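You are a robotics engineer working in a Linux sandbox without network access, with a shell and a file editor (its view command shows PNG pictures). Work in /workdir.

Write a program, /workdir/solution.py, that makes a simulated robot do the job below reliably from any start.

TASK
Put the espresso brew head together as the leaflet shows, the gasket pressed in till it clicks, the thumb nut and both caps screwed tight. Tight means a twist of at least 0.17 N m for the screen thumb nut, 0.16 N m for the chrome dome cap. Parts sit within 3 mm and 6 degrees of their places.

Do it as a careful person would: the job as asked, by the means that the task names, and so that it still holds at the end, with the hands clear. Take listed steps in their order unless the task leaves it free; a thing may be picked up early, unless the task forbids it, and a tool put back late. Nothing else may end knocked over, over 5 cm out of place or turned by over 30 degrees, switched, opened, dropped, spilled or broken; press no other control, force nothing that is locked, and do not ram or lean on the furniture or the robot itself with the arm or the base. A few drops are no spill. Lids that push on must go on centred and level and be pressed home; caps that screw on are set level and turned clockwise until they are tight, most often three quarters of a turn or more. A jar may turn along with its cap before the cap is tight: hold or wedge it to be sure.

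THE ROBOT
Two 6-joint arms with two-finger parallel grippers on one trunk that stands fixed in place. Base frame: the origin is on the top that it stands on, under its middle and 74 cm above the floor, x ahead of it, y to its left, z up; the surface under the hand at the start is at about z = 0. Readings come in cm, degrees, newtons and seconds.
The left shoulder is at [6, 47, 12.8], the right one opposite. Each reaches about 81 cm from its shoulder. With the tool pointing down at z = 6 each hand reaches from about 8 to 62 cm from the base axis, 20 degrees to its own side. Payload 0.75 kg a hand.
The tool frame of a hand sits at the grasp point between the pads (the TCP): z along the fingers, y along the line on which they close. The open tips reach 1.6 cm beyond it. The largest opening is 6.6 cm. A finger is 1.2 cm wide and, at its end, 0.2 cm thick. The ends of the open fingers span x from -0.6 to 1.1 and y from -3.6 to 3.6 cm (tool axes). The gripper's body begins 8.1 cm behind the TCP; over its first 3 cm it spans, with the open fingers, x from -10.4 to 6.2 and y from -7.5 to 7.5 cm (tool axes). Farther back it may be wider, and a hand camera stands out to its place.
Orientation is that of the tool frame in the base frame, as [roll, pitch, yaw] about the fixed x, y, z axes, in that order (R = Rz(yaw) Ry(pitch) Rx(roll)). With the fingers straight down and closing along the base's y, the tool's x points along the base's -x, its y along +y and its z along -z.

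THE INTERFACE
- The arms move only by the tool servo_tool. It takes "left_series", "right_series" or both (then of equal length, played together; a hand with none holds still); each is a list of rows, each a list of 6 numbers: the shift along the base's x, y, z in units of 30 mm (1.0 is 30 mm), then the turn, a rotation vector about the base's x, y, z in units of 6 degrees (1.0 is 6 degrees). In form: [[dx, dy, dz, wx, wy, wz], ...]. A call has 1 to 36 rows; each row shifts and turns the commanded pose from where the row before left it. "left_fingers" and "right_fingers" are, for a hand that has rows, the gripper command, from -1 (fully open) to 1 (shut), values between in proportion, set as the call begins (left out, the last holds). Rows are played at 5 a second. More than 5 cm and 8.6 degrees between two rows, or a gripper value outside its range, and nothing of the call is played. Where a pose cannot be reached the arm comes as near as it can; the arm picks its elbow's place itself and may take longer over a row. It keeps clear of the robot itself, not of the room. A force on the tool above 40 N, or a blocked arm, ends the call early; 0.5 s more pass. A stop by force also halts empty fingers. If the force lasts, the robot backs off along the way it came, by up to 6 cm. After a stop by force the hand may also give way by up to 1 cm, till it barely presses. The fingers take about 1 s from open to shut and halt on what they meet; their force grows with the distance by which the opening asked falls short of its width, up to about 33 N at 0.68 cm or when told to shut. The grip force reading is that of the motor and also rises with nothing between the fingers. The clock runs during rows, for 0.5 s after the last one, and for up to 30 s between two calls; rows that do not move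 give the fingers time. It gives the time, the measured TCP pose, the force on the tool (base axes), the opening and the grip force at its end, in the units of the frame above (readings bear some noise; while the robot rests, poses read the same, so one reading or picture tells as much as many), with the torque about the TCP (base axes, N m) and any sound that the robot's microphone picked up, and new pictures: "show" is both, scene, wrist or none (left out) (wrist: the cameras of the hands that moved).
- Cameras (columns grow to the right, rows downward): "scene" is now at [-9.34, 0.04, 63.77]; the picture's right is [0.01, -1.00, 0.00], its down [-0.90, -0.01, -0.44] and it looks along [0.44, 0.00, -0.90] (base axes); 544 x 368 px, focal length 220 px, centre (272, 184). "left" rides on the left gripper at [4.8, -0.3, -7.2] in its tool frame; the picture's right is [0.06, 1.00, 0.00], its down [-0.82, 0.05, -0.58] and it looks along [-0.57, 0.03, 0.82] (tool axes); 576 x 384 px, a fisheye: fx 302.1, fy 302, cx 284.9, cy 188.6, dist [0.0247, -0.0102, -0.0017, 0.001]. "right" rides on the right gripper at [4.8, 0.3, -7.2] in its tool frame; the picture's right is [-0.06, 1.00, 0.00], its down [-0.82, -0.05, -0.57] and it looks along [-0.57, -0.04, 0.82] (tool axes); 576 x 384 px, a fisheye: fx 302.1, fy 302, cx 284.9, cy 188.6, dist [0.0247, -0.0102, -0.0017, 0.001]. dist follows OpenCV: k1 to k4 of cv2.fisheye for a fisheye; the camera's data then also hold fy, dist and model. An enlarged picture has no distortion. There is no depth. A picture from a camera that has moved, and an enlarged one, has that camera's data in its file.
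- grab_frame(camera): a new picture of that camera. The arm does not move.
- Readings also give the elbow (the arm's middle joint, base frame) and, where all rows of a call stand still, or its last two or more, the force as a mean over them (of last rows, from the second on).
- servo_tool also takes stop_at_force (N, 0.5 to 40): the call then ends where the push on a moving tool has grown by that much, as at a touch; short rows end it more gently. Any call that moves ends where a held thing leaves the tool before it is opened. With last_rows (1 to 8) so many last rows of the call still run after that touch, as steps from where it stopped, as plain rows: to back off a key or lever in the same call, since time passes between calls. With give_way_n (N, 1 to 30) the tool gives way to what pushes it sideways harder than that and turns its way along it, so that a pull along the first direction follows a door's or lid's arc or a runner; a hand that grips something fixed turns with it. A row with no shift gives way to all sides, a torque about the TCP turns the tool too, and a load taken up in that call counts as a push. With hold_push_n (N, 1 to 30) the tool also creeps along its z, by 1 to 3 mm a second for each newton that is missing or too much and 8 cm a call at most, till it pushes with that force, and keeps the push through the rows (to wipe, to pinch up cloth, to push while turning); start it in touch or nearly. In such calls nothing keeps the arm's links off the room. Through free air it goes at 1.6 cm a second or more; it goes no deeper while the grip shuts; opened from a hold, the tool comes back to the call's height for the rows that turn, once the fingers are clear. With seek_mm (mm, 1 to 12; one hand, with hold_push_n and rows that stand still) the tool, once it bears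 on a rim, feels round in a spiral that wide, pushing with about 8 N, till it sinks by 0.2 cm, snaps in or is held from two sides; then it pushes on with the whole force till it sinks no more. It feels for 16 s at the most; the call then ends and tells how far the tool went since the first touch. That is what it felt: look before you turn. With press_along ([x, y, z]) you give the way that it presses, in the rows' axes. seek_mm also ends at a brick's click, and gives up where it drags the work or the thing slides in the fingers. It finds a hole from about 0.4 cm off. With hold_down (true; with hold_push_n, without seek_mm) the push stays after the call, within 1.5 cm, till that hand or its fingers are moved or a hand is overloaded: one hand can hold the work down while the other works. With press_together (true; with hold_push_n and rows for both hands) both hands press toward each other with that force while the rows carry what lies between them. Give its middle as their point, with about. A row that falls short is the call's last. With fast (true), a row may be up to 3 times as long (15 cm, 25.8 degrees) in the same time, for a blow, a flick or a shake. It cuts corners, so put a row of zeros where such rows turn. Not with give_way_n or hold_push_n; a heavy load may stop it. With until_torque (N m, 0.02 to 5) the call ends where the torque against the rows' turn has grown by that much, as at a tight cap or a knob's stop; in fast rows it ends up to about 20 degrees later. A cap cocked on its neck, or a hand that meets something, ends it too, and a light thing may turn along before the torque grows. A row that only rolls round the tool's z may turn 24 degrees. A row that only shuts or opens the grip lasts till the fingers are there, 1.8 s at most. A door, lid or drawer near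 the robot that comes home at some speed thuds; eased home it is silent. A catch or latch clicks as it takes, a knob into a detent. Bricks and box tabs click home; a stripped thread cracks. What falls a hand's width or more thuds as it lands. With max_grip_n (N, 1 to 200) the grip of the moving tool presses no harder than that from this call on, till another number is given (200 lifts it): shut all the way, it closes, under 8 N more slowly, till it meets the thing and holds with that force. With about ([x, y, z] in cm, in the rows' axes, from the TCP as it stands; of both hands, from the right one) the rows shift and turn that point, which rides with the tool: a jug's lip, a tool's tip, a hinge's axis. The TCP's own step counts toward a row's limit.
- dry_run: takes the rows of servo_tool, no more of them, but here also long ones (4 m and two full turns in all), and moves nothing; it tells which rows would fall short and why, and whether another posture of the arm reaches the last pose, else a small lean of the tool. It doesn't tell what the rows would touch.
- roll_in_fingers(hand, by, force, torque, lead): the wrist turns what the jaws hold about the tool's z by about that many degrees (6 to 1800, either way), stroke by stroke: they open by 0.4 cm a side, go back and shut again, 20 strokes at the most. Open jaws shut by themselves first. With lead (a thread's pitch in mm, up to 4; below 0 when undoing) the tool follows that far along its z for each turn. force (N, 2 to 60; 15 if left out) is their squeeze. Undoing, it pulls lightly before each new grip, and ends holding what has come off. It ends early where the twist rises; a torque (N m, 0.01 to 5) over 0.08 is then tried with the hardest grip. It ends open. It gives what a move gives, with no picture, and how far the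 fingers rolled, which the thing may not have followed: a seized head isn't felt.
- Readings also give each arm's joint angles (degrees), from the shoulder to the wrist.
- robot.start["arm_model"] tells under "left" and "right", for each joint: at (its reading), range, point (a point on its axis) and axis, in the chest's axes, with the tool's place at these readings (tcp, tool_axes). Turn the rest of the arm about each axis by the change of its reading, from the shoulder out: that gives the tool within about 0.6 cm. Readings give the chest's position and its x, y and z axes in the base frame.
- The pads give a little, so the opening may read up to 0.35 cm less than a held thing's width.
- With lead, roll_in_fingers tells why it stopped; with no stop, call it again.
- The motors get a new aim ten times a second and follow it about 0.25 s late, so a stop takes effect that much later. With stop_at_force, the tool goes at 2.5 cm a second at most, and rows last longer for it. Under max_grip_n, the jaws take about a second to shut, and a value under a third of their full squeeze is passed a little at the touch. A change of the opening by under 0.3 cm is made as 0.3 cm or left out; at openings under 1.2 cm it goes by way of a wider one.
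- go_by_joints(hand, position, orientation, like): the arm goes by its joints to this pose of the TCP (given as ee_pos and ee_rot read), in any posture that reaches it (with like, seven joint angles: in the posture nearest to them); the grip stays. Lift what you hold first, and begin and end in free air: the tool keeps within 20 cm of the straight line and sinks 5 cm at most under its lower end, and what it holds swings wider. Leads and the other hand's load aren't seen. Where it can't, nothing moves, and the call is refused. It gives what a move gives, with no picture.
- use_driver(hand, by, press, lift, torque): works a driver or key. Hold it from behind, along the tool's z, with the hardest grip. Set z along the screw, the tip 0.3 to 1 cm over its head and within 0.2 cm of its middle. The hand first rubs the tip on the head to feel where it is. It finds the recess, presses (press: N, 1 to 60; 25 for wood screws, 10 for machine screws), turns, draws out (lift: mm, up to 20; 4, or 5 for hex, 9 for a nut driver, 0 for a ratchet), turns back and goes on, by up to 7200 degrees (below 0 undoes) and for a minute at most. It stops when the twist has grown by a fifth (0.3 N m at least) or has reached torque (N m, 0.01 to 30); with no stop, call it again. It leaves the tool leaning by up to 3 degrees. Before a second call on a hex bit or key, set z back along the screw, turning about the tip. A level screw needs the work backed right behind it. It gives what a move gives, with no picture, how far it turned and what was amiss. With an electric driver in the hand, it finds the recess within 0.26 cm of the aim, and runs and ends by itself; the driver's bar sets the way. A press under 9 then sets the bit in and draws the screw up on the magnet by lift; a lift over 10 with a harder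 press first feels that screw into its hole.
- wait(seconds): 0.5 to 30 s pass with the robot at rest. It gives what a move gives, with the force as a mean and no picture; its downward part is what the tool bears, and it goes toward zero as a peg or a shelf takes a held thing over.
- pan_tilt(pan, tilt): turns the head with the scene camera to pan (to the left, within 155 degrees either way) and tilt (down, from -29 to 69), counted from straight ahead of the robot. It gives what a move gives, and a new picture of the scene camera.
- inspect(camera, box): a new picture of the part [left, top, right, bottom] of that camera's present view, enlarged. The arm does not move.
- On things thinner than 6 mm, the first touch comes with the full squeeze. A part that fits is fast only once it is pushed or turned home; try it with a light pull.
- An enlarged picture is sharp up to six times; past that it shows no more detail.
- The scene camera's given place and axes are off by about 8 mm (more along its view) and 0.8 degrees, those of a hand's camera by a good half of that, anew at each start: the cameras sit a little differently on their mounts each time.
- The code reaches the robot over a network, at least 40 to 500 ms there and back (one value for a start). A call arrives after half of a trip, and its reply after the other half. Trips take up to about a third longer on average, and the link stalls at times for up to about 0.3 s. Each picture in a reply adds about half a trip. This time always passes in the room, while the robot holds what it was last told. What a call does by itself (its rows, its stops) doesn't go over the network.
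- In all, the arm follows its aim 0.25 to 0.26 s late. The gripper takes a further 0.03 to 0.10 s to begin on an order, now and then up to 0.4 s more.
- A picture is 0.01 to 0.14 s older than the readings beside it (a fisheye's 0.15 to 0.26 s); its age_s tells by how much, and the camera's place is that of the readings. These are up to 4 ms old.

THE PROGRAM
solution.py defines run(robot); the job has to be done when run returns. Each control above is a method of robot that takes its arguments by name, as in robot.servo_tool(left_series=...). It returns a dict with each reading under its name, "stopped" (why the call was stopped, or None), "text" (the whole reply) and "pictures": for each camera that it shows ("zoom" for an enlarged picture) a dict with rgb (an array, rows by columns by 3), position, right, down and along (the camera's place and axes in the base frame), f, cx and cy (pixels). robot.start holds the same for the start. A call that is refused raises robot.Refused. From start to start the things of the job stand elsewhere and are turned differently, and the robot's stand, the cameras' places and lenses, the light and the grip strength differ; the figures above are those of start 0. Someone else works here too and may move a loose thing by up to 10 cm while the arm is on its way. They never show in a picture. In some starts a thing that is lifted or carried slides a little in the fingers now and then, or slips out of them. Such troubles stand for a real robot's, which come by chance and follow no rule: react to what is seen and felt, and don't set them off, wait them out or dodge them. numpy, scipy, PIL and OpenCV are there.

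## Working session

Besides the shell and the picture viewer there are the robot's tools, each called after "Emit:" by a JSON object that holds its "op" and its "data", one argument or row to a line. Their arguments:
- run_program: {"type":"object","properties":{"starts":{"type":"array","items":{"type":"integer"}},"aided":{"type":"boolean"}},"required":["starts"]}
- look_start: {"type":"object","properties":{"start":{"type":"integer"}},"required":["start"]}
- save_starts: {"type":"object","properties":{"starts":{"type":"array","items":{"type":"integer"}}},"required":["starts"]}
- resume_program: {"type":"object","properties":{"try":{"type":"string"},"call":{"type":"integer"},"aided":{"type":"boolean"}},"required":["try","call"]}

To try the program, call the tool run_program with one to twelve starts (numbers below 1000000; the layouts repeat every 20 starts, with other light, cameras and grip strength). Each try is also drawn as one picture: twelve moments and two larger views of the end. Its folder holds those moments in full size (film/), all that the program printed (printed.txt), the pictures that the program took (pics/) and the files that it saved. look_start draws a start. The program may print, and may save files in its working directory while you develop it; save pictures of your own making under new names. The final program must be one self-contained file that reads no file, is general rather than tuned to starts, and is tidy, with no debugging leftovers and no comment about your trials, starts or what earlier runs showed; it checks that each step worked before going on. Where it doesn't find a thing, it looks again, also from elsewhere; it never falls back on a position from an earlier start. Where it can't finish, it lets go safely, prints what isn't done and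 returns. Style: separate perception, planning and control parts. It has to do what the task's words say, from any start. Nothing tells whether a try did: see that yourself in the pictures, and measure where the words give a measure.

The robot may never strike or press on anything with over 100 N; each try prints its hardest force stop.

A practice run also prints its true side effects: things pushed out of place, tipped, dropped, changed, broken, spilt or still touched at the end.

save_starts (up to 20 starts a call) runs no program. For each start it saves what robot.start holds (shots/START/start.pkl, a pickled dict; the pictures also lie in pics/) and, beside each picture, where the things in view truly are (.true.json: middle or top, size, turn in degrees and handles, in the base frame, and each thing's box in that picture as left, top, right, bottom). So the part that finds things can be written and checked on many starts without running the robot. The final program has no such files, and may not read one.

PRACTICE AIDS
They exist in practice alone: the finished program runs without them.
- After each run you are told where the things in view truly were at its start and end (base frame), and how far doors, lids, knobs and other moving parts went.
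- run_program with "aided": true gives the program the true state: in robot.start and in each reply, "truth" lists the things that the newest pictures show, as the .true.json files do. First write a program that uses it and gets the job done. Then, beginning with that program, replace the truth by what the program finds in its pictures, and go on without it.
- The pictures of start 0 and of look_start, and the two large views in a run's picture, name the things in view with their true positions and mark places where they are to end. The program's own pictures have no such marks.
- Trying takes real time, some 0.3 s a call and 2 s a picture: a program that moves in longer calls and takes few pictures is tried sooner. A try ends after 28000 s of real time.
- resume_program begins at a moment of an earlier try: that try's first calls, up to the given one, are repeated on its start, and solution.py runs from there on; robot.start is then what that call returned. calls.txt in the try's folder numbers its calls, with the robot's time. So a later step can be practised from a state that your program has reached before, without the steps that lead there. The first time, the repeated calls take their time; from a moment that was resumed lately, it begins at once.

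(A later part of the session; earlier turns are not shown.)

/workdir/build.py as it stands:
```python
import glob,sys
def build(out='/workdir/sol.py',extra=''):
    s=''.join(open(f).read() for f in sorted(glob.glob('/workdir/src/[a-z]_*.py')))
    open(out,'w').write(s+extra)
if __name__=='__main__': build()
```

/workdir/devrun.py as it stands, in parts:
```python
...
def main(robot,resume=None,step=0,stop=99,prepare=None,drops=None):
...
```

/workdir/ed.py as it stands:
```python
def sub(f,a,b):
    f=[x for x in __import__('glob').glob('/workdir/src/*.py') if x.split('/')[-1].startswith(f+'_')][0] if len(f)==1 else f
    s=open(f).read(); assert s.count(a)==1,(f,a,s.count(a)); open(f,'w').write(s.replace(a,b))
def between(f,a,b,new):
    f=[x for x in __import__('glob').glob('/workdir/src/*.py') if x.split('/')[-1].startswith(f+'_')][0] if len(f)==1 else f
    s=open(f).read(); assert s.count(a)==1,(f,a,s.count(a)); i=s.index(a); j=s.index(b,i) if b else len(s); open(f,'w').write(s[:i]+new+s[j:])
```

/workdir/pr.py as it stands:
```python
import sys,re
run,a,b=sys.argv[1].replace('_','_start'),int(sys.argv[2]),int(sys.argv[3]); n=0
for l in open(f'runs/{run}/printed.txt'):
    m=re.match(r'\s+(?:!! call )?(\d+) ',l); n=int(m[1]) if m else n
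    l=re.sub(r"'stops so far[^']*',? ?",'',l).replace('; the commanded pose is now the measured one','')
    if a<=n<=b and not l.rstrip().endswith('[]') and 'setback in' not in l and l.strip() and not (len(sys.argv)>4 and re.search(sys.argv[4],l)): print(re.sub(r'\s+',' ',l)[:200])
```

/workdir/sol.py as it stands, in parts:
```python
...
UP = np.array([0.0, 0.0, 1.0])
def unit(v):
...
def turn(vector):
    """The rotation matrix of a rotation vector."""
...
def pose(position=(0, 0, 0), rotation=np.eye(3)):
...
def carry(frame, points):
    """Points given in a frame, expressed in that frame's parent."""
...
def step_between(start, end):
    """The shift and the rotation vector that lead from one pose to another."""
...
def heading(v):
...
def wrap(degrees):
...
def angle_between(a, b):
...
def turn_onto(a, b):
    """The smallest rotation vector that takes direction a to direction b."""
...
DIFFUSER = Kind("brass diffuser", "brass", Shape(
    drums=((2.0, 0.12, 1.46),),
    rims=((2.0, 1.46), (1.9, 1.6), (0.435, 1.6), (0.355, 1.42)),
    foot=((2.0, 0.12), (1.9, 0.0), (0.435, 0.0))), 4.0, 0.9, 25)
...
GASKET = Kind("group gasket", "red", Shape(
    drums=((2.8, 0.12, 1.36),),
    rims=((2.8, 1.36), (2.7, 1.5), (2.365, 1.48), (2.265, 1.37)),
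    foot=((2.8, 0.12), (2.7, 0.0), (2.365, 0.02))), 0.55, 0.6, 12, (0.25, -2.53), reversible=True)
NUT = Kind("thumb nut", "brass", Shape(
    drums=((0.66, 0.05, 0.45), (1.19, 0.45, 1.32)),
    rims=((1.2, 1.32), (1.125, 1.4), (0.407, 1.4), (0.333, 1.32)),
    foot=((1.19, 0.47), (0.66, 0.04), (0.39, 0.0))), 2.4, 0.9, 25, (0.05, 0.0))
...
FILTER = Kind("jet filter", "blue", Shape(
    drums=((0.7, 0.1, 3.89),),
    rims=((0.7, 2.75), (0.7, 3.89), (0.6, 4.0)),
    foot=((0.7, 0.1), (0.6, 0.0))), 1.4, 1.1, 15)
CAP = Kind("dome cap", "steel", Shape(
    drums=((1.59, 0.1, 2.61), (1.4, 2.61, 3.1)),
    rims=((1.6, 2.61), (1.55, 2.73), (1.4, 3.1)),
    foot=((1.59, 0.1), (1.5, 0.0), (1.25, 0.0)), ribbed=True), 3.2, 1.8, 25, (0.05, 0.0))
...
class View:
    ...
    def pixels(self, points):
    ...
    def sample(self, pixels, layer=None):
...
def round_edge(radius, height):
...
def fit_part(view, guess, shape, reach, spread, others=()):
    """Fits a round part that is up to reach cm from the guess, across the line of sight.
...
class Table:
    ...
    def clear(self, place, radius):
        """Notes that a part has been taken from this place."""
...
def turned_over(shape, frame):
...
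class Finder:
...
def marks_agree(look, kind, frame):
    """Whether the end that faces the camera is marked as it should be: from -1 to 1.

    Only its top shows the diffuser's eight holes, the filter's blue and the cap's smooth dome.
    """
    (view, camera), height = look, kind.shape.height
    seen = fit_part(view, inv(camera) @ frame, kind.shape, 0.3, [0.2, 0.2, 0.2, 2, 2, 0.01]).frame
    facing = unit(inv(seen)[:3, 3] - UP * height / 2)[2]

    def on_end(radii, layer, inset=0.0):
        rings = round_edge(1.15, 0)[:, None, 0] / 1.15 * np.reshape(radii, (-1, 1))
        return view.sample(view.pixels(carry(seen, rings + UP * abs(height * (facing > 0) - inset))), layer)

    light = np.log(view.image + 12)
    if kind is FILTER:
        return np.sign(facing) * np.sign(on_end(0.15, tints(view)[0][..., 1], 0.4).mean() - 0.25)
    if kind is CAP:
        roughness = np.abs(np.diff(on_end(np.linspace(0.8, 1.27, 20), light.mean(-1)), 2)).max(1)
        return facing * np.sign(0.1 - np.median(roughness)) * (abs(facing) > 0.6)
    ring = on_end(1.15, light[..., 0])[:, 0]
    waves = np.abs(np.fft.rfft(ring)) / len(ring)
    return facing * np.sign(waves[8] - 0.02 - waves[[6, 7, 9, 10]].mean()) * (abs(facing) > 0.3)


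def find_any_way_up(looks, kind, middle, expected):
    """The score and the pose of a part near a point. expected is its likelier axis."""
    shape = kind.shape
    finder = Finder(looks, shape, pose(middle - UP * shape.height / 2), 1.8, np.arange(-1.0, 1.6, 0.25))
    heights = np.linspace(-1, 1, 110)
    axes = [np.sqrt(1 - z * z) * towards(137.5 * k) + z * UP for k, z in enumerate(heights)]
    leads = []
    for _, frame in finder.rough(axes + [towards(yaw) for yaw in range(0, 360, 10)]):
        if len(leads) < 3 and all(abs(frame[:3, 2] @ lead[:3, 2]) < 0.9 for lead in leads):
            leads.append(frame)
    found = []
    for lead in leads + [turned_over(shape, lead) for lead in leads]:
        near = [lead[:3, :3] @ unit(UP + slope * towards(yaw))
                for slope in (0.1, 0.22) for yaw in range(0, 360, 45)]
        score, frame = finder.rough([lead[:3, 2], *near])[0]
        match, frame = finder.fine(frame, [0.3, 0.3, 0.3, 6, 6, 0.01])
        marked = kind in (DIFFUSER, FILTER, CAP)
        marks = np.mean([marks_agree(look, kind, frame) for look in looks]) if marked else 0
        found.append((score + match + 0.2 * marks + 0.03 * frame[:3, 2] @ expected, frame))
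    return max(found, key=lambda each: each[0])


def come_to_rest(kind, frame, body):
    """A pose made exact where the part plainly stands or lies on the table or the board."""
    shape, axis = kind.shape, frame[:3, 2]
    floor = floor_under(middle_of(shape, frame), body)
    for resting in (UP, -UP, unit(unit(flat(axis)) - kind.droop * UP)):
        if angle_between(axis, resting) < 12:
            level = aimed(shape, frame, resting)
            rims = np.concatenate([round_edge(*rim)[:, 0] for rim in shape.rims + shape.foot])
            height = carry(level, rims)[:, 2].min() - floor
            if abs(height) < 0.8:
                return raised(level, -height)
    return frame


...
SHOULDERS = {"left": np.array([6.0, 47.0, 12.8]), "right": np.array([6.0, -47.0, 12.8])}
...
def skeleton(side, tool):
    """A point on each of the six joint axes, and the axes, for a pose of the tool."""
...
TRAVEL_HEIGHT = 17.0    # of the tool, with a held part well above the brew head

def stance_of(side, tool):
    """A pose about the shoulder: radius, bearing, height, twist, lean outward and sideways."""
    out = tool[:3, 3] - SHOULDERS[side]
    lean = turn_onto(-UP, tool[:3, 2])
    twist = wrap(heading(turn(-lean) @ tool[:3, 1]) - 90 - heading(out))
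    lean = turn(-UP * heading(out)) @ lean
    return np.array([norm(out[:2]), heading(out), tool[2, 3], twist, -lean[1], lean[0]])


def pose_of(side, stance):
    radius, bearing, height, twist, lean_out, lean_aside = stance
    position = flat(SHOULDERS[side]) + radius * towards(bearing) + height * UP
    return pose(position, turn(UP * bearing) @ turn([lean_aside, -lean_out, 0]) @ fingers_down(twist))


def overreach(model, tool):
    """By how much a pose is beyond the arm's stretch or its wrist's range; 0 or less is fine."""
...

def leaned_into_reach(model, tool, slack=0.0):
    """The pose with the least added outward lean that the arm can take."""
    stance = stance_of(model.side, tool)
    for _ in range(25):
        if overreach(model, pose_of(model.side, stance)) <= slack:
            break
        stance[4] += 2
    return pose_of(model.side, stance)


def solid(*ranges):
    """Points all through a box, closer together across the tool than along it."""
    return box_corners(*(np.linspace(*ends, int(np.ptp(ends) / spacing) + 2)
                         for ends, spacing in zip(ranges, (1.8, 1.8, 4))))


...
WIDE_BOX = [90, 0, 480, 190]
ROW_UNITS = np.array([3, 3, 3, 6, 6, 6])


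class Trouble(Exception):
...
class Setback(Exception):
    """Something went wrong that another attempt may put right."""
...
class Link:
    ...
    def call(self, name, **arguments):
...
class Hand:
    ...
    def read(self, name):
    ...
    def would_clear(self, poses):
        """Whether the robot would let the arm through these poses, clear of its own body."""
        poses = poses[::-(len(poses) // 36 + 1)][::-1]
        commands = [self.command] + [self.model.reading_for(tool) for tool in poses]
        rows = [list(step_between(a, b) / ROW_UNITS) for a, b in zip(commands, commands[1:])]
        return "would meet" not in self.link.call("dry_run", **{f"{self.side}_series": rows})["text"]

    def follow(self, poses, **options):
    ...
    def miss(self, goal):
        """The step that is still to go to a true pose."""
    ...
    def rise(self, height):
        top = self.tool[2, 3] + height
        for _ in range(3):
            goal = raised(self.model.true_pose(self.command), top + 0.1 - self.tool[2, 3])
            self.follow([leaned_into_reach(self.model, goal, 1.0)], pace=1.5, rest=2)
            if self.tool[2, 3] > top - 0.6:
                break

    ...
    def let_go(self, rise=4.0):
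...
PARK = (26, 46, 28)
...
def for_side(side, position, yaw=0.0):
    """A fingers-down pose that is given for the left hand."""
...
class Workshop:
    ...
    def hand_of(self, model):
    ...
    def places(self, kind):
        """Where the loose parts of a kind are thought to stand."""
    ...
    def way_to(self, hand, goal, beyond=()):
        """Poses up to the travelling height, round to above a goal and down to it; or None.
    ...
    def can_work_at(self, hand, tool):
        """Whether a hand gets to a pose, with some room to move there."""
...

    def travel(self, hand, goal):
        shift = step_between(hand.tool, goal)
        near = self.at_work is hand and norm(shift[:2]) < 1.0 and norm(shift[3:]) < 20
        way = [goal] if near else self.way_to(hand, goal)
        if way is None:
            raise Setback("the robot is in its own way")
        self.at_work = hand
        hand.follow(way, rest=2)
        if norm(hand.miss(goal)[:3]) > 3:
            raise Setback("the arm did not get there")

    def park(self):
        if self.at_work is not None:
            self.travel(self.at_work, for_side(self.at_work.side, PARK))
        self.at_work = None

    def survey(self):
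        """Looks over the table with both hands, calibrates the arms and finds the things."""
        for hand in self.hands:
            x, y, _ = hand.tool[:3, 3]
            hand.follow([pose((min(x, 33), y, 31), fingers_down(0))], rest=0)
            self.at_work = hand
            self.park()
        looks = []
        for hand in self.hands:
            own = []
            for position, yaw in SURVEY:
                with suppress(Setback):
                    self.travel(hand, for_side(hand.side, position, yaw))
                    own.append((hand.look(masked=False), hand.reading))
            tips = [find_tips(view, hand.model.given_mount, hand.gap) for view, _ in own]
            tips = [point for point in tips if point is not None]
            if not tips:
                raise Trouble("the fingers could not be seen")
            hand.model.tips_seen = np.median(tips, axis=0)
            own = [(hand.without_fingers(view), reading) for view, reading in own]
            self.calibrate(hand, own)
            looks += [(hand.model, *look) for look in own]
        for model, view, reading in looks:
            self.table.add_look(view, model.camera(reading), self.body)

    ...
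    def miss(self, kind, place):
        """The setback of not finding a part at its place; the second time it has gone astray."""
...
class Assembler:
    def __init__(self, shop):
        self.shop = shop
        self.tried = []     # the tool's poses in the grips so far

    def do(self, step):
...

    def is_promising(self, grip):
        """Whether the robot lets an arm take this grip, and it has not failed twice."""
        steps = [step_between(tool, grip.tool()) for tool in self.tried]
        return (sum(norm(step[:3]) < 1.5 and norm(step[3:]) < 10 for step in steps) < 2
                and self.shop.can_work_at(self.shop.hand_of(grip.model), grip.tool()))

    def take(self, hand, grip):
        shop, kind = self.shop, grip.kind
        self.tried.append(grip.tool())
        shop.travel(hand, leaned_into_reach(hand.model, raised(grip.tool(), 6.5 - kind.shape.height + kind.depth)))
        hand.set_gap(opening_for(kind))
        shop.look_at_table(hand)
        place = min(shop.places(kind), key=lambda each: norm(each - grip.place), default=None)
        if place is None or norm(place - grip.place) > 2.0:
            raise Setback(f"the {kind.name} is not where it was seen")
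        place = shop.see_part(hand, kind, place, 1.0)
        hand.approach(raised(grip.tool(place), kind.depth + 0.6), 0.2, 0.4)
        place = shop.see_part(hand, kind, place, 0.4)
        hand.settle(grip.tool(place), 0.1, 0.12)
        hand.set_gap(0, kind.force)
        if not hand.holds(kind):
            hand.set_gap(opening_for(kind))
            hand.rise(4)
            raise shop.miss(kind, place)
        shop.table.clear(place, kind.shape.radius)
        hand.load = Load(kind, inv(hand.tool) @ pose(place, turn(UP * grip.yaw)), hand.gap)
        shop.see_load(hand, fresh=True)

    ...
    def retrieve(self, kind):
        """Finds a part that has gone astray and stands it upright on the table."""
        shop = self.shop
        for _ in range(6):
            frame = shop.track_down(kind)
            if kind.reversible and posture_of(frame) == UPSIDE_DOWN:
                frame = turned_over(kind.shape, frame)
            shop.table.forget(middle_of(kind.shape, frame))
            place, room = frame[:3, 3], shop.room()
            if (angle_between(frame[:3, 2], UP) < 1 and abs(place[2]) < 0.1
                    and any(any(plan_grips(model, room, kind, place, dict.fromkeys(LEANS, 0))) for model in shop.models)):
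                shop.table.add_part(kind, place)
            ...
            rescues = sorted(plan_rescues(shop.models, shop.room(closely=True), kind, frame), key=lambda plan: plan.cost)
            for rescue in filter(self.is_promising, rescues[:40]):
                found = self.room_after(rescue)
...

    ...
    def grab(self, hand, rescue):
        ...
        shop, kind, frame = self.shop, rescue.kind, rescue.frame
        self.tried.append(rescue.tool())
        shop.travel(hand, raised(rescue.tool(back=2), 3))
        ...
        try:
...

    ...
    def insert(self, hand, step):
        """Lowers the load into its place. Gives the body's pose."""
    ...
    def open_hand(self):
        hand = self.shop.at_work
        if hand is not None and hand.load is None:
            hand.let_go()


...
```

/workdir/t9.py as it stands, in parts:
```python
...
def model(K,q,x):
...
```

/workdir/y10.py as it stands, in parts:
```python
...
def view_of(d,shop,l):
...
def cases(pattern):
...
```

View /workdir/tmp/a.png

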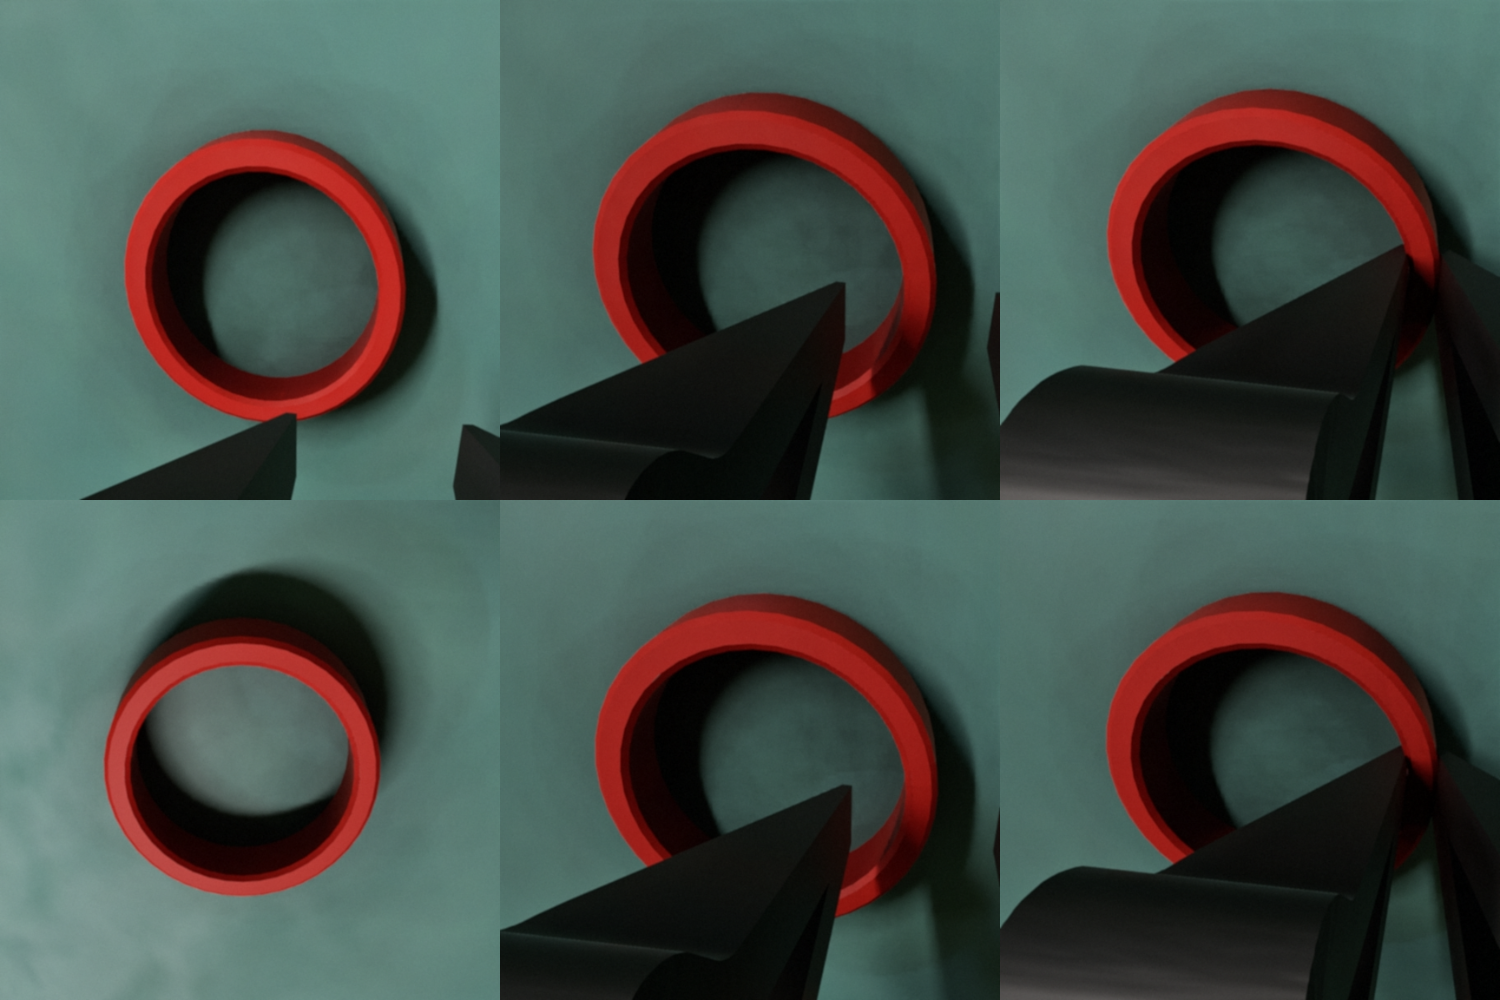

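```bash
cd /workdir && grep -l "INJECT" runs/*/printed.txt | while read f; do echo "$f: $(grep -E 'INJECT|pressed|STEP [0-3]' $f | awk '/STEP 3/{exit} {print}' | cut -c1-90 | tr -s ' ' | tr '\n' '|')"; done | cut -c1-420; python3 pr.py 040_70 150 256 'part|load' | cut -c1-150 | tail -22
```

```text
runs/039_start60/printed.txt: STEP 0 diffuser on the stud|STEP 1 screen on the stud|STEP 2 gasket round the screen| 171 pressed [([-0.45, 0.36, 13.78], 'snap')]|
runs/039_start61/printed.txt: STEP 0 diffuser on the stud| 77 INJECT hover brass diffuser [24.11 -7.28 10.44]|
runs/039_start62/printed.txt: STEP 0 diffuser on the stud| 76 INJECT way brass diffuser [ 9.98 10.9 12.25]|STEP 1 screen on the stud|STEP 2 gasket round the screen| 225 pressed [([-1.63, 2.45, 17.53], 'snap')]|
runs/039_start63/printed.txt: STEP 0 diffuser on the stud|STEP 1 screen on the stud| 115 INJECT way shower screen [21.27 0.66 14.89]|STEP 2 gasket round the screen| 314 INJECT way group gasket [32.27 12.17 14.89]| 443 pressed [([0.21, -0.21, 11.82], 'snap')]|
runs/039_start64/printed.txt: STEP 0 diffuser on the stud| 78 INJECT hover brass diffuser [29.2 -4.8 10.46]|STEP 1 screen on the stud| 200 INJECT way shower screen [26.09 13.66 15.05]|STEP 2 gasket round the screen| 471 pressed [([0.12, -1.27, 13.33], 'snap')]|
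runs/039_start65/printed.txt: STEP 0 diffuser on the stud|STEP 1 screen on the stud| 123 INJECT hover shower screen [42.58 6.61 10.82]|STEP 2 gasket round the screen| 361 pressed [([0.73, -0.76, 8.93], 'snap')]|
runs/040_start66/printed.txt: STEP 0 diffuser on the stud|STEP 1 screen on the stud|STEP 2 gasket round the screen| 719 INJECT way group gasket [24.04 4.05 12.47]| 801 pressed [([-0.48, -0.23, 14.03], 'snap')]|
runs/040_start67/printed.txt: STEP 0 diffuser on the stud| 170 INJECT way brass diffuser [21.24 3.78 13.61]|STEP 1 screen on the stud| 437 INJECT way shower screen [28.25 -7.38 14.01]|STEP 2 gasket round the screen| 612 INJECT way group gasket [21.18 -3.63 13.28]| 704 pressed [([-8.54, -8.28, 27.72], 'snap')]|
runs/040_start68/printed.txt: STEP 0 diffuser on the stud| 74 INJECT way brass diffuser [32.34 -6.12 13.78]|STEP 1 screen on the stud| 287 INJECT way shower screen [ 32.38 -11.34 13.97]|STEP 2 gasket round the screen| 485 pressed [([0.21, -0.22, 10.18], 'snap')]|
runs/040_start69/printed.txt: STEP 0 diffuser on the stud| 77 INJECT way brass diffuser [25.96 4.09 14.53]|STEP 1 screen on the stud|STEP 2 gasket round the screen| 334 pressed [([-0.65, 1.35, 11.35], 'snap')]|
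runs/040_start70/printed.txt: STEP 0 diffuser on the stud| 80 INJECT way brass diffuser [23.93 8.89 14.67]|STEP 1 screen on the stud| 238 INJECT way shower screen [23.97 8.78 14.78]|STEP 2 gasket round the screen|
runs/040_start71/printed.txt: STEP 0 diffuser on the stud| 76 INJECT way brass diffuser [13.08 8.89 14.76]|STEP 1 screen on the stud|STEP 2 gasket round the screen| 235 pressed [([-4.11, 9.13, 30.28], 'snap')]|
 151 lowered left 0.43 miss [ 0.09 -0.01] push 3.5 
 154 PUT DOWN left [29.21 24.63 6.12] 
 169 suspects False [[29.0, 25.0], [26.0, 15.0], [4.0, 4.0]] 
 185 examine [29.15 25.21 1.1 ] 2.31 [28.91 25.03 0.64] tilt 0 yaw 121 T[29.0, 24.6] z[0.0, 1.6] tilt0 cpu 38 
 185 TRACKED brass diffuser [28.91 25.03 0.8 ] tilt 0 yaw 45 
 186 take left brass diffuser [28.91 25.03 0. ] twist 0 lean 0 cost 0.0 
 202 body [0.98 0.75] [103, 241] [22.82 3.23 -0. ] yaw -103.1 tilt 0.3 T[22.6, 2.8] z[0.0, 8.1] tilt0 yaw-103.0 
 215 lowered left -0.07 miss [0.04 0.01] push 1.1 
 219 body [0.96 0.7 ] [120, 523] [22.78 3.25 0.01] yaw -103.1 tilt 0.2 T[22.6, 2.8] z[0.0, 8.1] tilt0 yaw-103.0 
 220 onbody 0.79 [ 0.03 0.06 -0.18] at 5.20 tilt 0.8 T[23.9, 8.2] z[5.2, 6.8] tilt0 
== CK 1 call 220 t 404.0 cpu 44 
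STEP 1 screen on the stud 
 221 take left shower screen [15.13 24.82 0. ] twist 0 lean 0 cost 0.0 
 !! call 236 play<follow<insert<do ['heard: thud'] 
 238 INJECT way shower screen [23.97 8.78 14.78] 
Setback: the shower screen has gone astray. 
 243 body [0.94 0.68] [126, 940] [22.77 3.25 0. ] yaw -103.1 tilt 0.1 T[22.6, 2.8] z[0.0, 8.1] tilt0 yaw-103.0 
 244 onbody 0.68 [ 0.01 -0. -0.08] at 5.85 tilt 0.8 T[23.9, 8.2] z[5.8, 7.0] tilt0 
 249 body [0.94 0.68] [119, 1075] [22.79 3.29 -0.02] yaw -103.1 tilt 0.3 T[22.6, 2.8] z[0.0, 8.1] tilt0 yaw-103.0 
 250 onbody 0.77 [ 0.09 -0. 0.05] at 5.85 tilt 0.4 T[23.9, 8.2] z[5.8, 7.0] tilt0 
 255 body [0.97 0.64] [129, 636] [22.77 3.19 0.02] yaw -103.2 tilt 0.3 T[22.6, 2.8] z[0.0, 8.1] tilt0 yaw-103.0 
 256 onbody 0.84 [-0.03 0.04 -0.12] at 5.85 tilt 0.2 T[23.9, 8.2] z[5.8, 7.0] tilt0 
```

```bash
cd /workdir && cp -r src tmp/bk/src_042 && cat > /tmp/e.py <<'E'
from ed import *
between('g','def stance_of','def pose_of','''def stance_of(side, tool):
    """A pose about the shoulder: radius, bearing, height, twist, lean outward and sideways."""
    out = tool[:3, 3] - SHOULDERS[side]
    lean = turn_onto(-UP, tool[:3, 2])
    last_joint = wrap(heading(skeleton(side, tool)[1][4] @ tool[:3, :3]) - 90)
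    twist = last_joint + wrap(heading(turn(-lean) @ tool[:3, 1]) - 90 - heading(out) - last_joint)
    lean = turn(-UP * heading(out)) @ lean
    return np.array([norm(out[:2]), heading(out), tool[2, 3], twist, -lean[1], lean[0]])


''')
between('g','def leaned_into_reach','def solid','''def leaned_into_reach(model, tool, slack=0.0):
    """The pose with the least added outward lean that the arm can take, or comes nearest to."""
    stance, best = stance_of(model.side, tool), (np.inf, tool)
    for extra in range(0, 51, 2):
        leaned = pose_of(model.side, stance + [0, 0, 0, 0, extra, 0])
        best = min(best, (overreach(model, leaned), leaned), key=lambda each: each[0])
        if best[0] <= slack:
            break
    return best[1]


''')
sub('h','''        """Whether the robot would let the arm through these poses, clear of its own body."""''','''        """Whether the arm would get through these poses, clear of the robot's own body."""''')
sub('h','''        return "would meet" not in self.link.call("dry_run", **{f"{self.side}_series": rows})["text"]
''','''        text = self.link.call("dry_run", **{f"{self.side}_series": rows})["text"]
        return "would meet" not in text and "would fall short" not in text

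    def swing_to(self, tool):
        """Goes to a pose by the joints, into the arm's usual posture."""
        angles = Rotation.from_matrix(tool[:3, :3]).as_euler("xyz", degrees=True)
        self.link.call("go_by_joints", hand=self.side, position=list(tool[:3, 3]),
                       orientation=list(angles), like=USUAL_POSTURE)
        self.command = self.reading
''')
sub('h','''ROW_UNITS = np.array([3, 3, 3, 6, 6, 6])
''','''ROW_UNITS = np.array([3, 3, 3, 6, 6, 6])
USUAL_POSTURE = [0, -27, 0, 105, 0, 104, 0]
''')
sub('h','leaned_into_reach(self.model, goal, 1.0)','leaned_into_reach(self.model, goal, 0.5)')
between('i','    def travel(self','    def survey','''    def travel(self, hand, goal):
        shift = step_between(hand.tool, goal)
        near = self.at_work is hand and norm(shift[:2]) < 1.0 and norm(shift[3:]) < 20
        way = [goal] if near else self.way_to(hand, goal)
        if way is not None:
            self.at_work = hand
            hand.follow(way, rest=2)
        if way is None or norm(hand.miss(goal)[:3]) > 3:
            self.untangle(hand)
            raise Setback("the arm did not get there")

    def untangle(self, hand):
        """Frees an arm that has run into the ends of its joints."""
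        goal = for_side(hand.side, PARK)
        if self.way_to(hand, goal) is None and hand.tool[2, 3] > TRAVEL_HEIGHT - 3:
            hand.swing_to(goal)

    def park(self):
        if self.at_work is not None:
            self.travel(self.at_work, for_side(self.at_work.side, PARK))
        self.at_work = None

''')
sub('j','''        self.tried = []     # the tool's poses in the grips so far
''','''        self.tried = {model: [] for model in shop.models}   # the tool's poses in the grips so far
''')
between('j','    def is_promising','    def take','''    def is_promising(self, grip):
        """Whether the robot lets an arm take this grip, and one like it has not failed twice."""
        tried, tool = self.tried[grip.model], grip.tool()
        steps = [step_between(other, tool) for other in tried]
        if sum(norm(step[:3]) < 1.5 and norm(step[3:]) < 10 for step in steps) > 1:
            return False
        possible = self.shop.can_work_at(self.shop.hand_of(grip.model), tool)
        tried += [] if possible else [tool, tool]
        return possible

''')
sub('j','self.tried.append(grip.tool())','self.tried[grip.model].append(grip.tool())')
sub('j','self.tried.append(rescue.tool())','self.tried[rescue.model].append(rescue.tool())')
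sub('j','rescues[:40]','rescues')
sub('j','''        if hand is not None and hand.load is None:
            hand.let_go()''','''        if hand is not None and hand.load is None and hand.read("gripper_force") > 3:
            hand.let_go()''')
sub('e','''        if angle_between(axis, resting) < 12:''','''        if angle_between(axis, resting) < (30 if shape.wire else 12):''')
E
PYTHONPATH=. python3 /tmp/e.py && python3 build.py && cat y10.py | head -40
```

```text
"""collects the examine cases of runs"""
from lab import *
import devrun,re
KEY={'brass diffuser':'diffuser','shower screen':'shower','group gasket':'gasket','thumb nut':'nut','valve pin':'pin','valve spring':'spring','jet filter':'filter','dome cap':'cap'}
def reading(l,side):
    s=l['state']; return pose(s[side+'_ee_pos'],Rotation.from_euler('xyz',s[side+'_ee_rot'],degrees=True).as_matrix())
def hand_for(shop,l):
    side=l['args']['camera']; h=[h for h in shop.hands if h.side==side][0]; shop.link.readings=l['state']; return h
def view_of(d,shop,l):
    h=hand_for(shop,l); p=dict(l['reply']['pictures']['zoom']); p['rgb']=cv2.imread(f"{d}/own/{l['n']:03d}.png")[...,::-1]
    return h.without_fingers(View(p)),h.camera
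def cases(pattern):
    for d in sorted(glob.glob('runs/'+pattern)):
        L=pickle.load(open(d+'/log.pkl','rb')); cks=sorted(glob.glob(d+'/ck_*.pkl')); shop=devrun.restore(None,cks[0])
        for line in open(d+'/printed.txt'):
            if line.startswith('STEP'): step=int(line.split()[1])
            m=re.match(r'\s+(\d+) examine \[(.*?)\] (\S+) ',line)
            if not m or m[3]=='0.00': continue
            n=int(m[1]); point=np.array(m[2].split(),float); group=[]
            for l in L[::-1]:
                if l['n']>n or l['name']!='inspect': continue
                if 'examine' not in l['tag'] or len(group)==3 or (group and group[-1]['n']-l['n']>9): break
                group.append(l)
            kind=STEPS[step].kind
            T=[t for l in group for t in l['reply'].get('truth',[]) if KEY[kind.name] in t['name'] and norm(flat(np.array(t['centre'])-point))<3.5]
            yield dict(d=d,n=n,kind=kind,point=point,truth=T[0] if T else None,score=float(m[3]),group=group[::-1],shop=shop,step=step)
if __name__=='__main__':
    rows=[]
    for c in cases('039*'):
        if c['kind'] is CAP and c['score']>1.1:
            print(c['d'],c['n'],c['truth'] and c['truth']['tilt'])
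            if c['n'] in(563,1077,1187,1326,1001,1488): rows.append(np.hstack([cv2.resize(cv2.imread(f"{c['d']}/own/{l['n']:03d}.png"),(330,330))[65:265,65:265] for l in c['group']]))
    cv2.imwrite('tmp/a.png',np.vstack([np.hstack(rows[k:k+2]) for k in(0,2,4)]))
```

```bash
cd /workdir && cat > /tmp/q.py <<'E'
import sys; sys.path.insert(0,'/workdir')
from y10 import *
for pat in('039*','040*','037*'):
  for c in cases(pat):
    if c['kind'] is NUT and c['truth'] and c['score']>1.1:
        looks=[view_of(c['d'],c['shop'],l) for l in c['group']]
        s,f=find_any_way_up(looks,NUT,c['point'],UP)
        out=[]
        for fr in (f,turned_over(NUT.shape,f)):
            o=[]
            for view,camera in looks:
                kind=NUT; height=1.4
                seen = fit_part(view, inv(camera) @ fr, kind.shape, 0.3, [0.2, 0.2, 0.2, 2, 2, 0.01]).frame
                facing = unit(inv(seen)[:3, 3] - UP * height / 2)[2]
                rings = round_edge(1.15, 0)[:, None, 0] / 1.15 * np.reshape(np.linspace(0.5,1.0,20), (-1, 1))
                v=view.sample(view.pixels(carry(seen, rings + UP * height * (facing > 0))), np.log(view.image+12).mean(-1))
                o.append('%.1f:%.3f'%(facing,np.median(np.abs(np.diff(v,2)).max(1))))
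            out.append(o)
        print(c['d'][5:],c['n'],'true',c['truth']['tilt'],'est %.0f %.2f'%(angle_between(f[:3,2],UP),s),out)
E
python3 /tmp/q.py
```

```text
039_start62 282 true 0 est 0 2.12 [['0.9:0.018', '0.9:0.048', '0.9:0.009'], ['-0.9:0.026', '-0.9:0.066', '-0.9:0.079']]
039_start63 494 true 90 est 90 1.50 [['-0.3:0.087', '0.3:0.027', '-0.2:0.057'], ['0.3:0.130', '-0.3:0.023', '0.2:0.091']]
039_start63 550 true 90 est 93 1.66 [['-0.4:0.139', '0.0:0.028', '0.0:0.020'], ['0.4:0.131', '-0.1:0.027', '0.0:0.035']]
039_start63 604 true 0 est 0 2.17 [['0.9:0.022', '0.9:0.053', '0.9:0.014'], ['-0.9:0.030', '-0.9:0.065', '-0.9:0.102']]
039_start64 530 true 0 est 0 2.10 [['0.9:0.034', '0.9:0.009', '0.9:0.053'], ['-0.9:0.059', '-0.9:0.062', '-0.9:0.077']]
040_start68 542 true 180 est 4 1.95 [['0.9:0.425', '0.9:0.236', '0.9:0.422'], ['-0.9:0.449', '-1.0:0.210', '-0.9:0.444']]
040_start71 307 true 0 est 0 2.04 [['0.9:0.077', '0.9:0.021', '0.9:0.080'], ['-0.9:0.083', '-0.9:0.048', '-0.9:0.103']]
040_start71 363 true 0 est 0 2.07 [['0.9:0.074', '0.9:0.021', '0.9:0.099'], ['-0.9:0.107', '-0.9:0.133', '-0.9:0.129']]
```

```bash
cd /workdir && cat > /tmp/e.py <<'E'
from ed import *
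sub('e','''    Only its top shows the diffuser's eight holes, the filter's blue and the cap's smooth dome.''','''    The diffuser has eight holes in its top, the filter's top is blue, the cap's and the nut's smooth.''')
sub('e','''    if kind is CAP:
        roughness = np.abs(np.diff(on_end(np.linspace(0.8, 1.27, 20), light.mean(-1)), 2)).max(1)
        return facing * np.sign(0.1 - np.median(roughness)) * (abs(facing) > 0.6)
''','''    if kind in (CAP, NUT):
        radii, smooth = ((0.8, 1.27), 0.1) if kind is CAP else ((0.5, 1.0), 0.15)
        roughness = np.abs(np.diff(on_end(np.linspace(*radii, 20), light.mean(-1)), 2)).max(1)
        return facing * np.sign(smooth - np.median(roughness)) * (abs(facing) > 0.6)
''')
sub('e','marked = kind in (DIFFUSER, FILTER, CAP)','marked = kind in (DIFFUSER, NUT, FILTER, CAP)')
E
PYTHONPATH=. python3 /tmp/e.py && python3 build.py && python3 /tmp/q.py | cut -c1-50; cat > /tmp/q2.py <<'E'
import glob,re,collections
D=collections.defaultdict(list)
for p in sorted(glob.glob('runs/03[5-9]*/printed.txt')+glob.glob('runs/04*/printed.txt')):
    for l in open(p):
        if l.startswith('STEP'): k=l.split()[2]
        m=re.match(r'\s+(\d+) examine \[.*?\] (\S+) \[.*?\] tilt (\d+) .*T\[.*tilt(\d+)',l)
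        if m and float(m[2])>1.1: D[k].append(f"{m[4]}>{m[3]}({m[2]})"+('!' if abs(int(m[4])-int(m[3]))>15 else ''))
for k,v in D.items(): print(k,' '.join(v))
E
python3 /tmp/q2.py
```

```text
039_start62 282 true 0 est 0 2.31 [['0.9:0.018', '
039_start63 494 true 90 est 90 1.50 [['-0.3:0.087'
039_start63 550 true 90 est 93 1.66 [['-0.4:0.139'
039_start63 604 true 0 est 0 2.36 [['0.9:0.022', '
039_start64 530 true 0 est 0 2.28 [['0.9:0.034', '
040_start68 542 true 180 est 178 2.03 [['-0.9:0.47
040_start71 307 true 0 est 0 2.22 [['0.9:0.077', '
040_start71 363 true 0 est 0 2.26 [['0.9:0.074', '
diffuser 0>0(2.16) 0>0(2.17) 0>0(2.39) 0>0(2.39) 0>0(2.35) 0>0(2.26) 0>0(2.45) 0>0(2.45) 0>0(2.39) 90>89(1.68) 90>89(1.66) 0>1(2.33) 0>0(2.33) 0>0(2.37) 0>0(2.21) 0>0(2.35) 49>50(2.05) 0>0(2.31) 0>0(2.41)
cap 90>89(1.40) 0>1(1.55) 90>89(1.17) 0>1(1.54) 90>90(1.21) 90>90(1.31) 0>1(1.60) 90>89(1.47) 0>0(1.58) 180>5(1.48)! 90>91(1.35) 90>91(1.31) 0>1(1.84) 90>89(1.32) 0>0(1.76) 0>1(1.75) 90>92(1.28) 90>20(1.31)! 90>92(1.27) 0>3(1.39) 90>90(1.32) 90>90(1.28) 90>89(1.15) 90>92(1.17) 90>90(1.25) 90>89(1.30) 0>1(1.70)
thumb 0>0(2.13) 90>91(1.49) 90>93(1.69) 0>0(2.18) 0>0(2.09) 180>4(1.95)! 0>0(2.03) 0>0(2.07)
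screen 180>177(1.68) 90>91(1.45) 0>0(2.01) 28>29(1.60) 0>1(1.92) 37>37(1.58) 0>1(1.82) 0>1(2.05) 0>1(1.93) 0>1(1.98) 0>1(2.02)
gasket 21>21(2.18) 0>0(2.22) 0>0(2.32) 0>0(2.34) 0>0(2.03) 0>0(2.02) 0>0(2.05) 0>0(2.31) 0>0(2.25) 180>180(1.77)
filter 90>88(1.64) 90>89(1.63) 0>1(2.07) 90>93(1.59) 0>1(2.06) 0>0(2.12) 0>0(2.04) 90>95(1.63) 90>91(1.82) 0>0(2.09)
pin 98>99(1.62) 98>98(1.64) 0>0(2.05) 98>97(1.55) 98>98(1.54) 98>98(1.64) 0>0(2.02) 98>98(1.66) 98>97(1.60) 98>99(1.60) 0>0(2.05)
spring 0>2(1.81) 0>3(1.94) 0>13(1.21) 0>19(1.63)! 0>16(1.15)! 0>16(1.19)! 0>20(1.67)! 0>16(1.20)! 0>13(1.12) 0>162(1.61)! 0>3(1.25) 0>20(1.62)! 0>18(1.17)! 0>5(1.22) 0>15(1.32) 0>11(1.13) 0>8(1.12) 0>10(1.26) 0>14(1.12) 0>5(1.14) 0>7(1.28) 0>1(1.75)
```

```bash
cd /workdir && grep "== CK 2" runs/037_*/printed.txt | cut -c1-70; cat > solution.py <<'E'
import sys; sys.path.insert(0,'/workdir')
import devrun,sol
from sol import *
def prepare(r,shop,a):
    object.__setattr__(GASKET,'reversible',False)
    old=Workshop.track_down
    def td(w,kind):
        f=old(w,kind)
        return f if f[:3,2]@w.astray[kind][:3,2]>0 else turned_over(kind.shape,f)
    Workshop.track_down=td
    place=shop.places(GASKET)[0]; shop.table.clear(place,3)
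    shop.astray[GASKET]=turned_over(GASKET.shape,pose(place))
def run(robot): devrun.main(robot,resume='037_start53',step=2,stop=3,prepare=prepare)
E
grep -n "def clear" -A8 src/d_find.py; grep -n "def forget" -A8 src/d_find.py
```

```text
runs/037_start42/printed.txt:== CK 2 call 142 t 213.4 cpu 24
runs/037_start46/printed.txt:== CK 2 call 206 t 377.7 cpu 31
runs/037_start47/printed.txt:== CK 2 call 188 t 345.8 cpu 31
runs/037_start48/printed.txt:== CK 2 call 181 t 270.2 cpu 28
runs/037_start49/printed.txt:== CK 2 call 129 t 247.3 cpu 21
runs/037_start51/printed.txt:== CK 2 call 142 t 226.4 cpu 25
runs/037_start52/printed.txt:== CK 2 call 131 t 214.3 cpu 21
runs/037_start53/printed.txt:== CK 2 call 126 t 206.2 cpu 17
runs/037_start54/printed.txt:== CK 2 call 117 t 184.5 cpu 22
runs/037_start58/printed.txt:== CK 2 call 163 t 243.0 cpu 26
runs/037_start59/printed.txt:== CK 2 call 137 t 186.9 cpu 22
244:    def clear(self, place, radius):
245-        """Notes that a part has been taken from this place."""
246-        self.forget(place)
247-        self.bare |= np.hypot(self.XS - place[0], self.YS[:, None] - place[1]) < radius + 1
248-
249-    def bareness(self, place):
250-        """How much of the table close round a place has been seen bare."""
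251-        near = np.hypot(self.XS - place[0], self.YS[:, None] - place[1]) < 1.6
252-        return self.bare[near].sum() / max(near.sum(), 1)
237:    def forget(self, place, kinds=KINDS):
238-        self.spots = [spot for spot in self.spots
239-                      if spot.kind not in kinds or norm(flat(spot.place - place)) > 2.5]
240-
241-    def add_part(self, kind, place):
242-        self.spots.append(Spot(kind, flat(place), 1.0, 25.0))
243-
244-    def clear(self, place, radius):
245-        """Notes that a part has been taken from this place."""
```

Emit:
{"op": "resume_program", "data": {
  "try": "037_start53",
  "call": 126,
  "aided": true
}}

```text
start 53: the program ran to its end; ended at 527 s after 173 calls; force stops 0; side effects: none; picture: runs/043_start53/film.png
truly, at the start (base frame, cm): brew head body middle [27.2, -17.6, 4.1], turned -174.0 degrees; brass diffuser middle [22.0, 5.7, 0.8], turned 26.0 degrees; shower screen middle [35.0, -5.1, 0.6], turned 19.0 degrees; brass valve pin middle [27.1, -44.0, 2.0], turned 141.0 degrees; valve spring middle [1.1, -27.6, 1.2], turned 56.0 degrees; blue jet filter middle [30.7, -29.9, 2.0], turned -179.0 degrees; group gasket middle [25.7, 21.0, 0.8], turned -123.0 degrees; screen thumb nut middle [6.2, 23.5, 0.7], turned 28.0 degrees; chrome dome cap middle [18.8, -0.6, 1.7], turned -20.0 degrees; chrome dome cap middle [25.0, -34.2, 1.7], turned -65.0 degrees; leaflet middle [54.3, -14.4, 13.3], turned -95.0 degrees
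truly, at the end (base frame, cm): brew head body middle [27.2, -17.8, 4.1], turned -175.0 degrees; brass diffuser middle [32.7, -17.3, 6.0], turned 0.0 degrees; shower screen middle [32.7, -17.3, 6.4], turned 12.0 degrees; brass valve pin middle [27.1, -44.0, 2.0], turned 141.0 degrees; valve spring middle [1.1, -27.6, 1.2], turned 56.0 degrees; blue jet filter middle [30.7, -29.9, 2.0], turned -179.0 degrees; group gasket middle [32.6, -17.3, 6.0], turned 70.0 degrees; screen thumb nut middle [6.2, 23.5, 0.7], turned 28.0 degrees; chrome dome cap middle [18.8, -0.6, 1.7], turned -20.0 degrees; chrome dome cap middle [25.0, -34.2, 1.7], turned -65.0 degrees
                                                                                                                                                                                                                                                                                                                                                                                                                                                                                                                                                                                                                                                                                                                                                                                                                                                                                                                                                                                                                                                                                                                                                                                                                                                                                                                                                                                                                                                                                                                                                                                                                                                                                                                                                                                                    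                                                                                                                                                                                                                                                                                                                                                                                                                                                                                                                                                                                                                                                                                                                                                                      
calls 299 pics 29 cpu 39
```

```bash
cd /workdir && python3 pr.py 043_53 0 400 | cut -c1-170
```

```text
== CK 2 call 126 t 207.5 cpu 0 
STEP 2 gasket round the screen 
 143 suspects False [[25.0, 21.0], [47.0, 7.0], [17.0, -2.0]] 
 159 examine [25.43 21.29 1.1 ] 2.13 [25.45 21.28 0.5 ] tilt 1 yaw 36 T[25.7, 21.0] z[0.0, 1.5] tilt0 cpu 10 
 159 TRACKED group gasket [25.45 21.28 0.75] tilt 0 yaw 45 
 161 grab left group gasket cost 8.9 width 0.6 -> posture 1 stance [ 29.55 -52.5 2.04 106.16 10.02 -34.58] cpu 18 
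 166 stray 0.84 [25.53 21.19 0.49] tilt 179 yaw -74 T[25.7, 21.0] z[0.0, 1.5] tilt0 
 169 stray 0.79 [25.55 21.24 0.57] tilt 179 yaw -85 T[25.7, 21.0] z[0.0, 1.5] tilt0 
 172 grabbed None gap 0.57 
 175 load 0.40 gap 0.57 top [-0.53 -2.46 2.01] axis [-33.9 0.4] foot [26.47 23.91 6.77] T[26.9, 22.8] z[4.0, 10.2] tilt90 yaw-152.0 
 183 lowered left 0.26 miss [-0.06 0.11] push 2.8 
 185 PUT DOWN left [28.28 25.31 6.69] 
 200 suspects False [[28.0, 20.0], [17.0, -3.0]] 
 216 examine [28.17 20.36 1.1 ] 2.13 [28.26 20.38 0.48] tilt 1 yaw 31 T[28.5, 20.1] z[0.0, 1.5] tilt0 cpu 28 
 216 TRACKED group gasket [28.26 20.38 0.75] tilt 0 yaw 45 
 217 take left group gasket [28.26 20.38 0. ] RELAY twist 0 lean 0 cost 5.0 
 222 part 0.85 [28.32 20.39 -0.25] T[28.5, 20.1] z[0.0, 1.5] tilt0 
 225 part 0.89 [28.31 20.41 -0.19] T[28.5, 20.1] z[0.0, 1.5] tilt0 
 228 load 0.88 gap 0.42 top [ 0.26 -2.49 0.89] axis [0.2 0.2] foot [28.22 20.62 -0.18] T[28.4, 20.3] z[0.0, 1.5] tilt0 
 232 load 0.88 gap 0.42 top [ 0.26 -2.49 0.91] axis [0.4 0.4] foot [28.78 1.56 3.51] T[28.7, 1.3] z[3.6, 5.2] tilt1 
 240 lowered left 0.44 miss [-0.06 0.1 ] push 5.1 
 243 PUT DOWN left [31.21 2.12 6.27] 
 246 take right group gasket [29.06 0.88 -0. ] twist 0 lean 0 cost 0.0 
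 251 part 0.84 [29.38 0.73 -0.22] T[29.0, 0.6] z[0.0, 1.5] tilt0 
 254 part 0.87 [29.39 0.68 -0.2 ] T[29.0, 0.6] z[0.0, 1.5] tilt0 
 258 load 0.87 gap 0.45 top [ 0.26 -2.51 0.83] axis [0. 0.1] foot [29.48 0.49 -0.22] T[29.1, 0.4] z[0.0, 1.5] tilt0 
 261 load 0.77 gap 0.45 top [ 0.27 -2.51 0.83] axis [-0.1 0.1] foot [ 32.85 -17.24 10.42] T[32.6, -17.3] z[10.5, 12.1] tilt1 
 262 body [1. 0.76] [56, 500] [ 27.42 -17.68 -0.03] yaw -175.0 tilt 0.1 T[27.2, -17.8] z[0.0, 8.1] tilt0 yaw-175.0 
 269 lowered left -0.28 miss [0.04 0.03] push 1.8 
 276 body [1. 0.72] [90, 820] [ 27.38 -17.69 0. ] yaw -175.1 tilt 0.1 T[27.2, -17.8] z[0.0, 8.1] tilt0 yaw-175.0 
 289 lowered left 0.51 miss [-0.09 -0.05] push 9.3 
 !! call 294 play<nudge<step_down<press ['heard: snap'] 
 295 pressed [([-5.09, -5.42, 29.95], 'snap')] 
 296 body [0.96 0.72] [80, 763] [ 27.39 -17.71 -0.03] yaw -175.0 tilt 0.2 T[27.2, -17.8] z[0.0, 8.1] tilt0 yaw-175.0 
 297 onbody 0.72 [ 0.03 0.02 -0.11] at 5.20 tilt 0.2 T[32.6, -17.3] z[5.2, 6.7] tilt0 
dev done 
calls 299 pics 29 cpu 39 
```

```bash
cd /workdir && cat > solution.py <<'E'
import sys; sys.path.insert(0,'/workdir')
import devrun,sol
from sol import *
def run(robot): devrun.main(robot,resume='040_start70',step=2,stop=3)
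E
```

```text
(no output)
```

Emit:
{"op": "resume_program", "data": {
  "try": "040_start70",
  "call": 261,
  "aided": true
}}

```text
start 70: the program ran to its end; ended at 1199 s after 439 calls; force stops 3, the hardest at 42 N; side effects: none; picture: runs/044_start70/film.png
truly, at the start (base frame, cm): brew head body middle [22.6, 2.8, 4.1], turned -103.0 degrees; brass diffuser middle [22.6, 26.2, 0.8], turned -162.0 degrees; shower screen middle [15.1, 24.4, 0.6], turned -108.0 degrees; brass valve pin middle [28.7, -34.2, 2.0], turned 132.0 degrees; valve spring middle [27.6, -24.9, 1.2], turned -178.0 degrees; blue jet filter middle [32.8, -15.2, 2.0], turned 18.0 degrees; group gasket middle [41.6, 39.8, 0.8], turned -68.0 degrees; screen thumb nut middle [45.3, -2.4, 0.7], turned 58.0 degrees; chrome dome cap middle [42.7, -36.9, 1.7], turned 42.0 degrees; chrome dome cap middle [5.6, -21.8, 1.7], turned 85.0 degrees; leaflet middle [60.9, 9.5, 13.3], turned -86.0 degrees
truly, at the end (base frame, cm): brew head body middle [22.6, 2.8, 4.1], turned -103.0 degrees; brass diffuser middle [23.9, 8.2, 6.0], turned -144.0 degrees; shower screen middle [23.9, 8.2, 6.4], turned -103.0 degrees; brass valve pin middle [28.7, -34.2, 2.0], turned 132.0 degrees; valve spring middle [27.6, -24.9, 1.2], turned -178.0 degrees; blue jet filter middle [32.8, -15.2, 2.0], turned 18.0 degrees; group gasket middle [23.9, 8.1, 6.0], turned 146.0 degrees; screen thumb nut middle [45.3, -2.4, 0.7], turned 58.0 degrees; chrome dome cap middle [42.7, -36.9, 1.7], turned 42.0 degrees; chrome dome cap middle [5.6, -21.8, 1.7], turned 85.0 degrees; leaflet middle [60.9, 9.5, 13.3], turned -86.0 degrees
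                                                                                                                                                                                                                                                                                                                                                                                                                                                                                                                                                                                                                                                                                                                                                                                                                                                                                                                                                                                                                                                                                                                                                                                                                                                                                                                                                                                                                                                                                                                                                                                                                                                                                                                                                                                                                                                                                                                                                                                                                                                                                                                                                                                                                                                                                                                                                                                                                                                                                                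                                                                          
calls 700 pics 50 cpu 39
```

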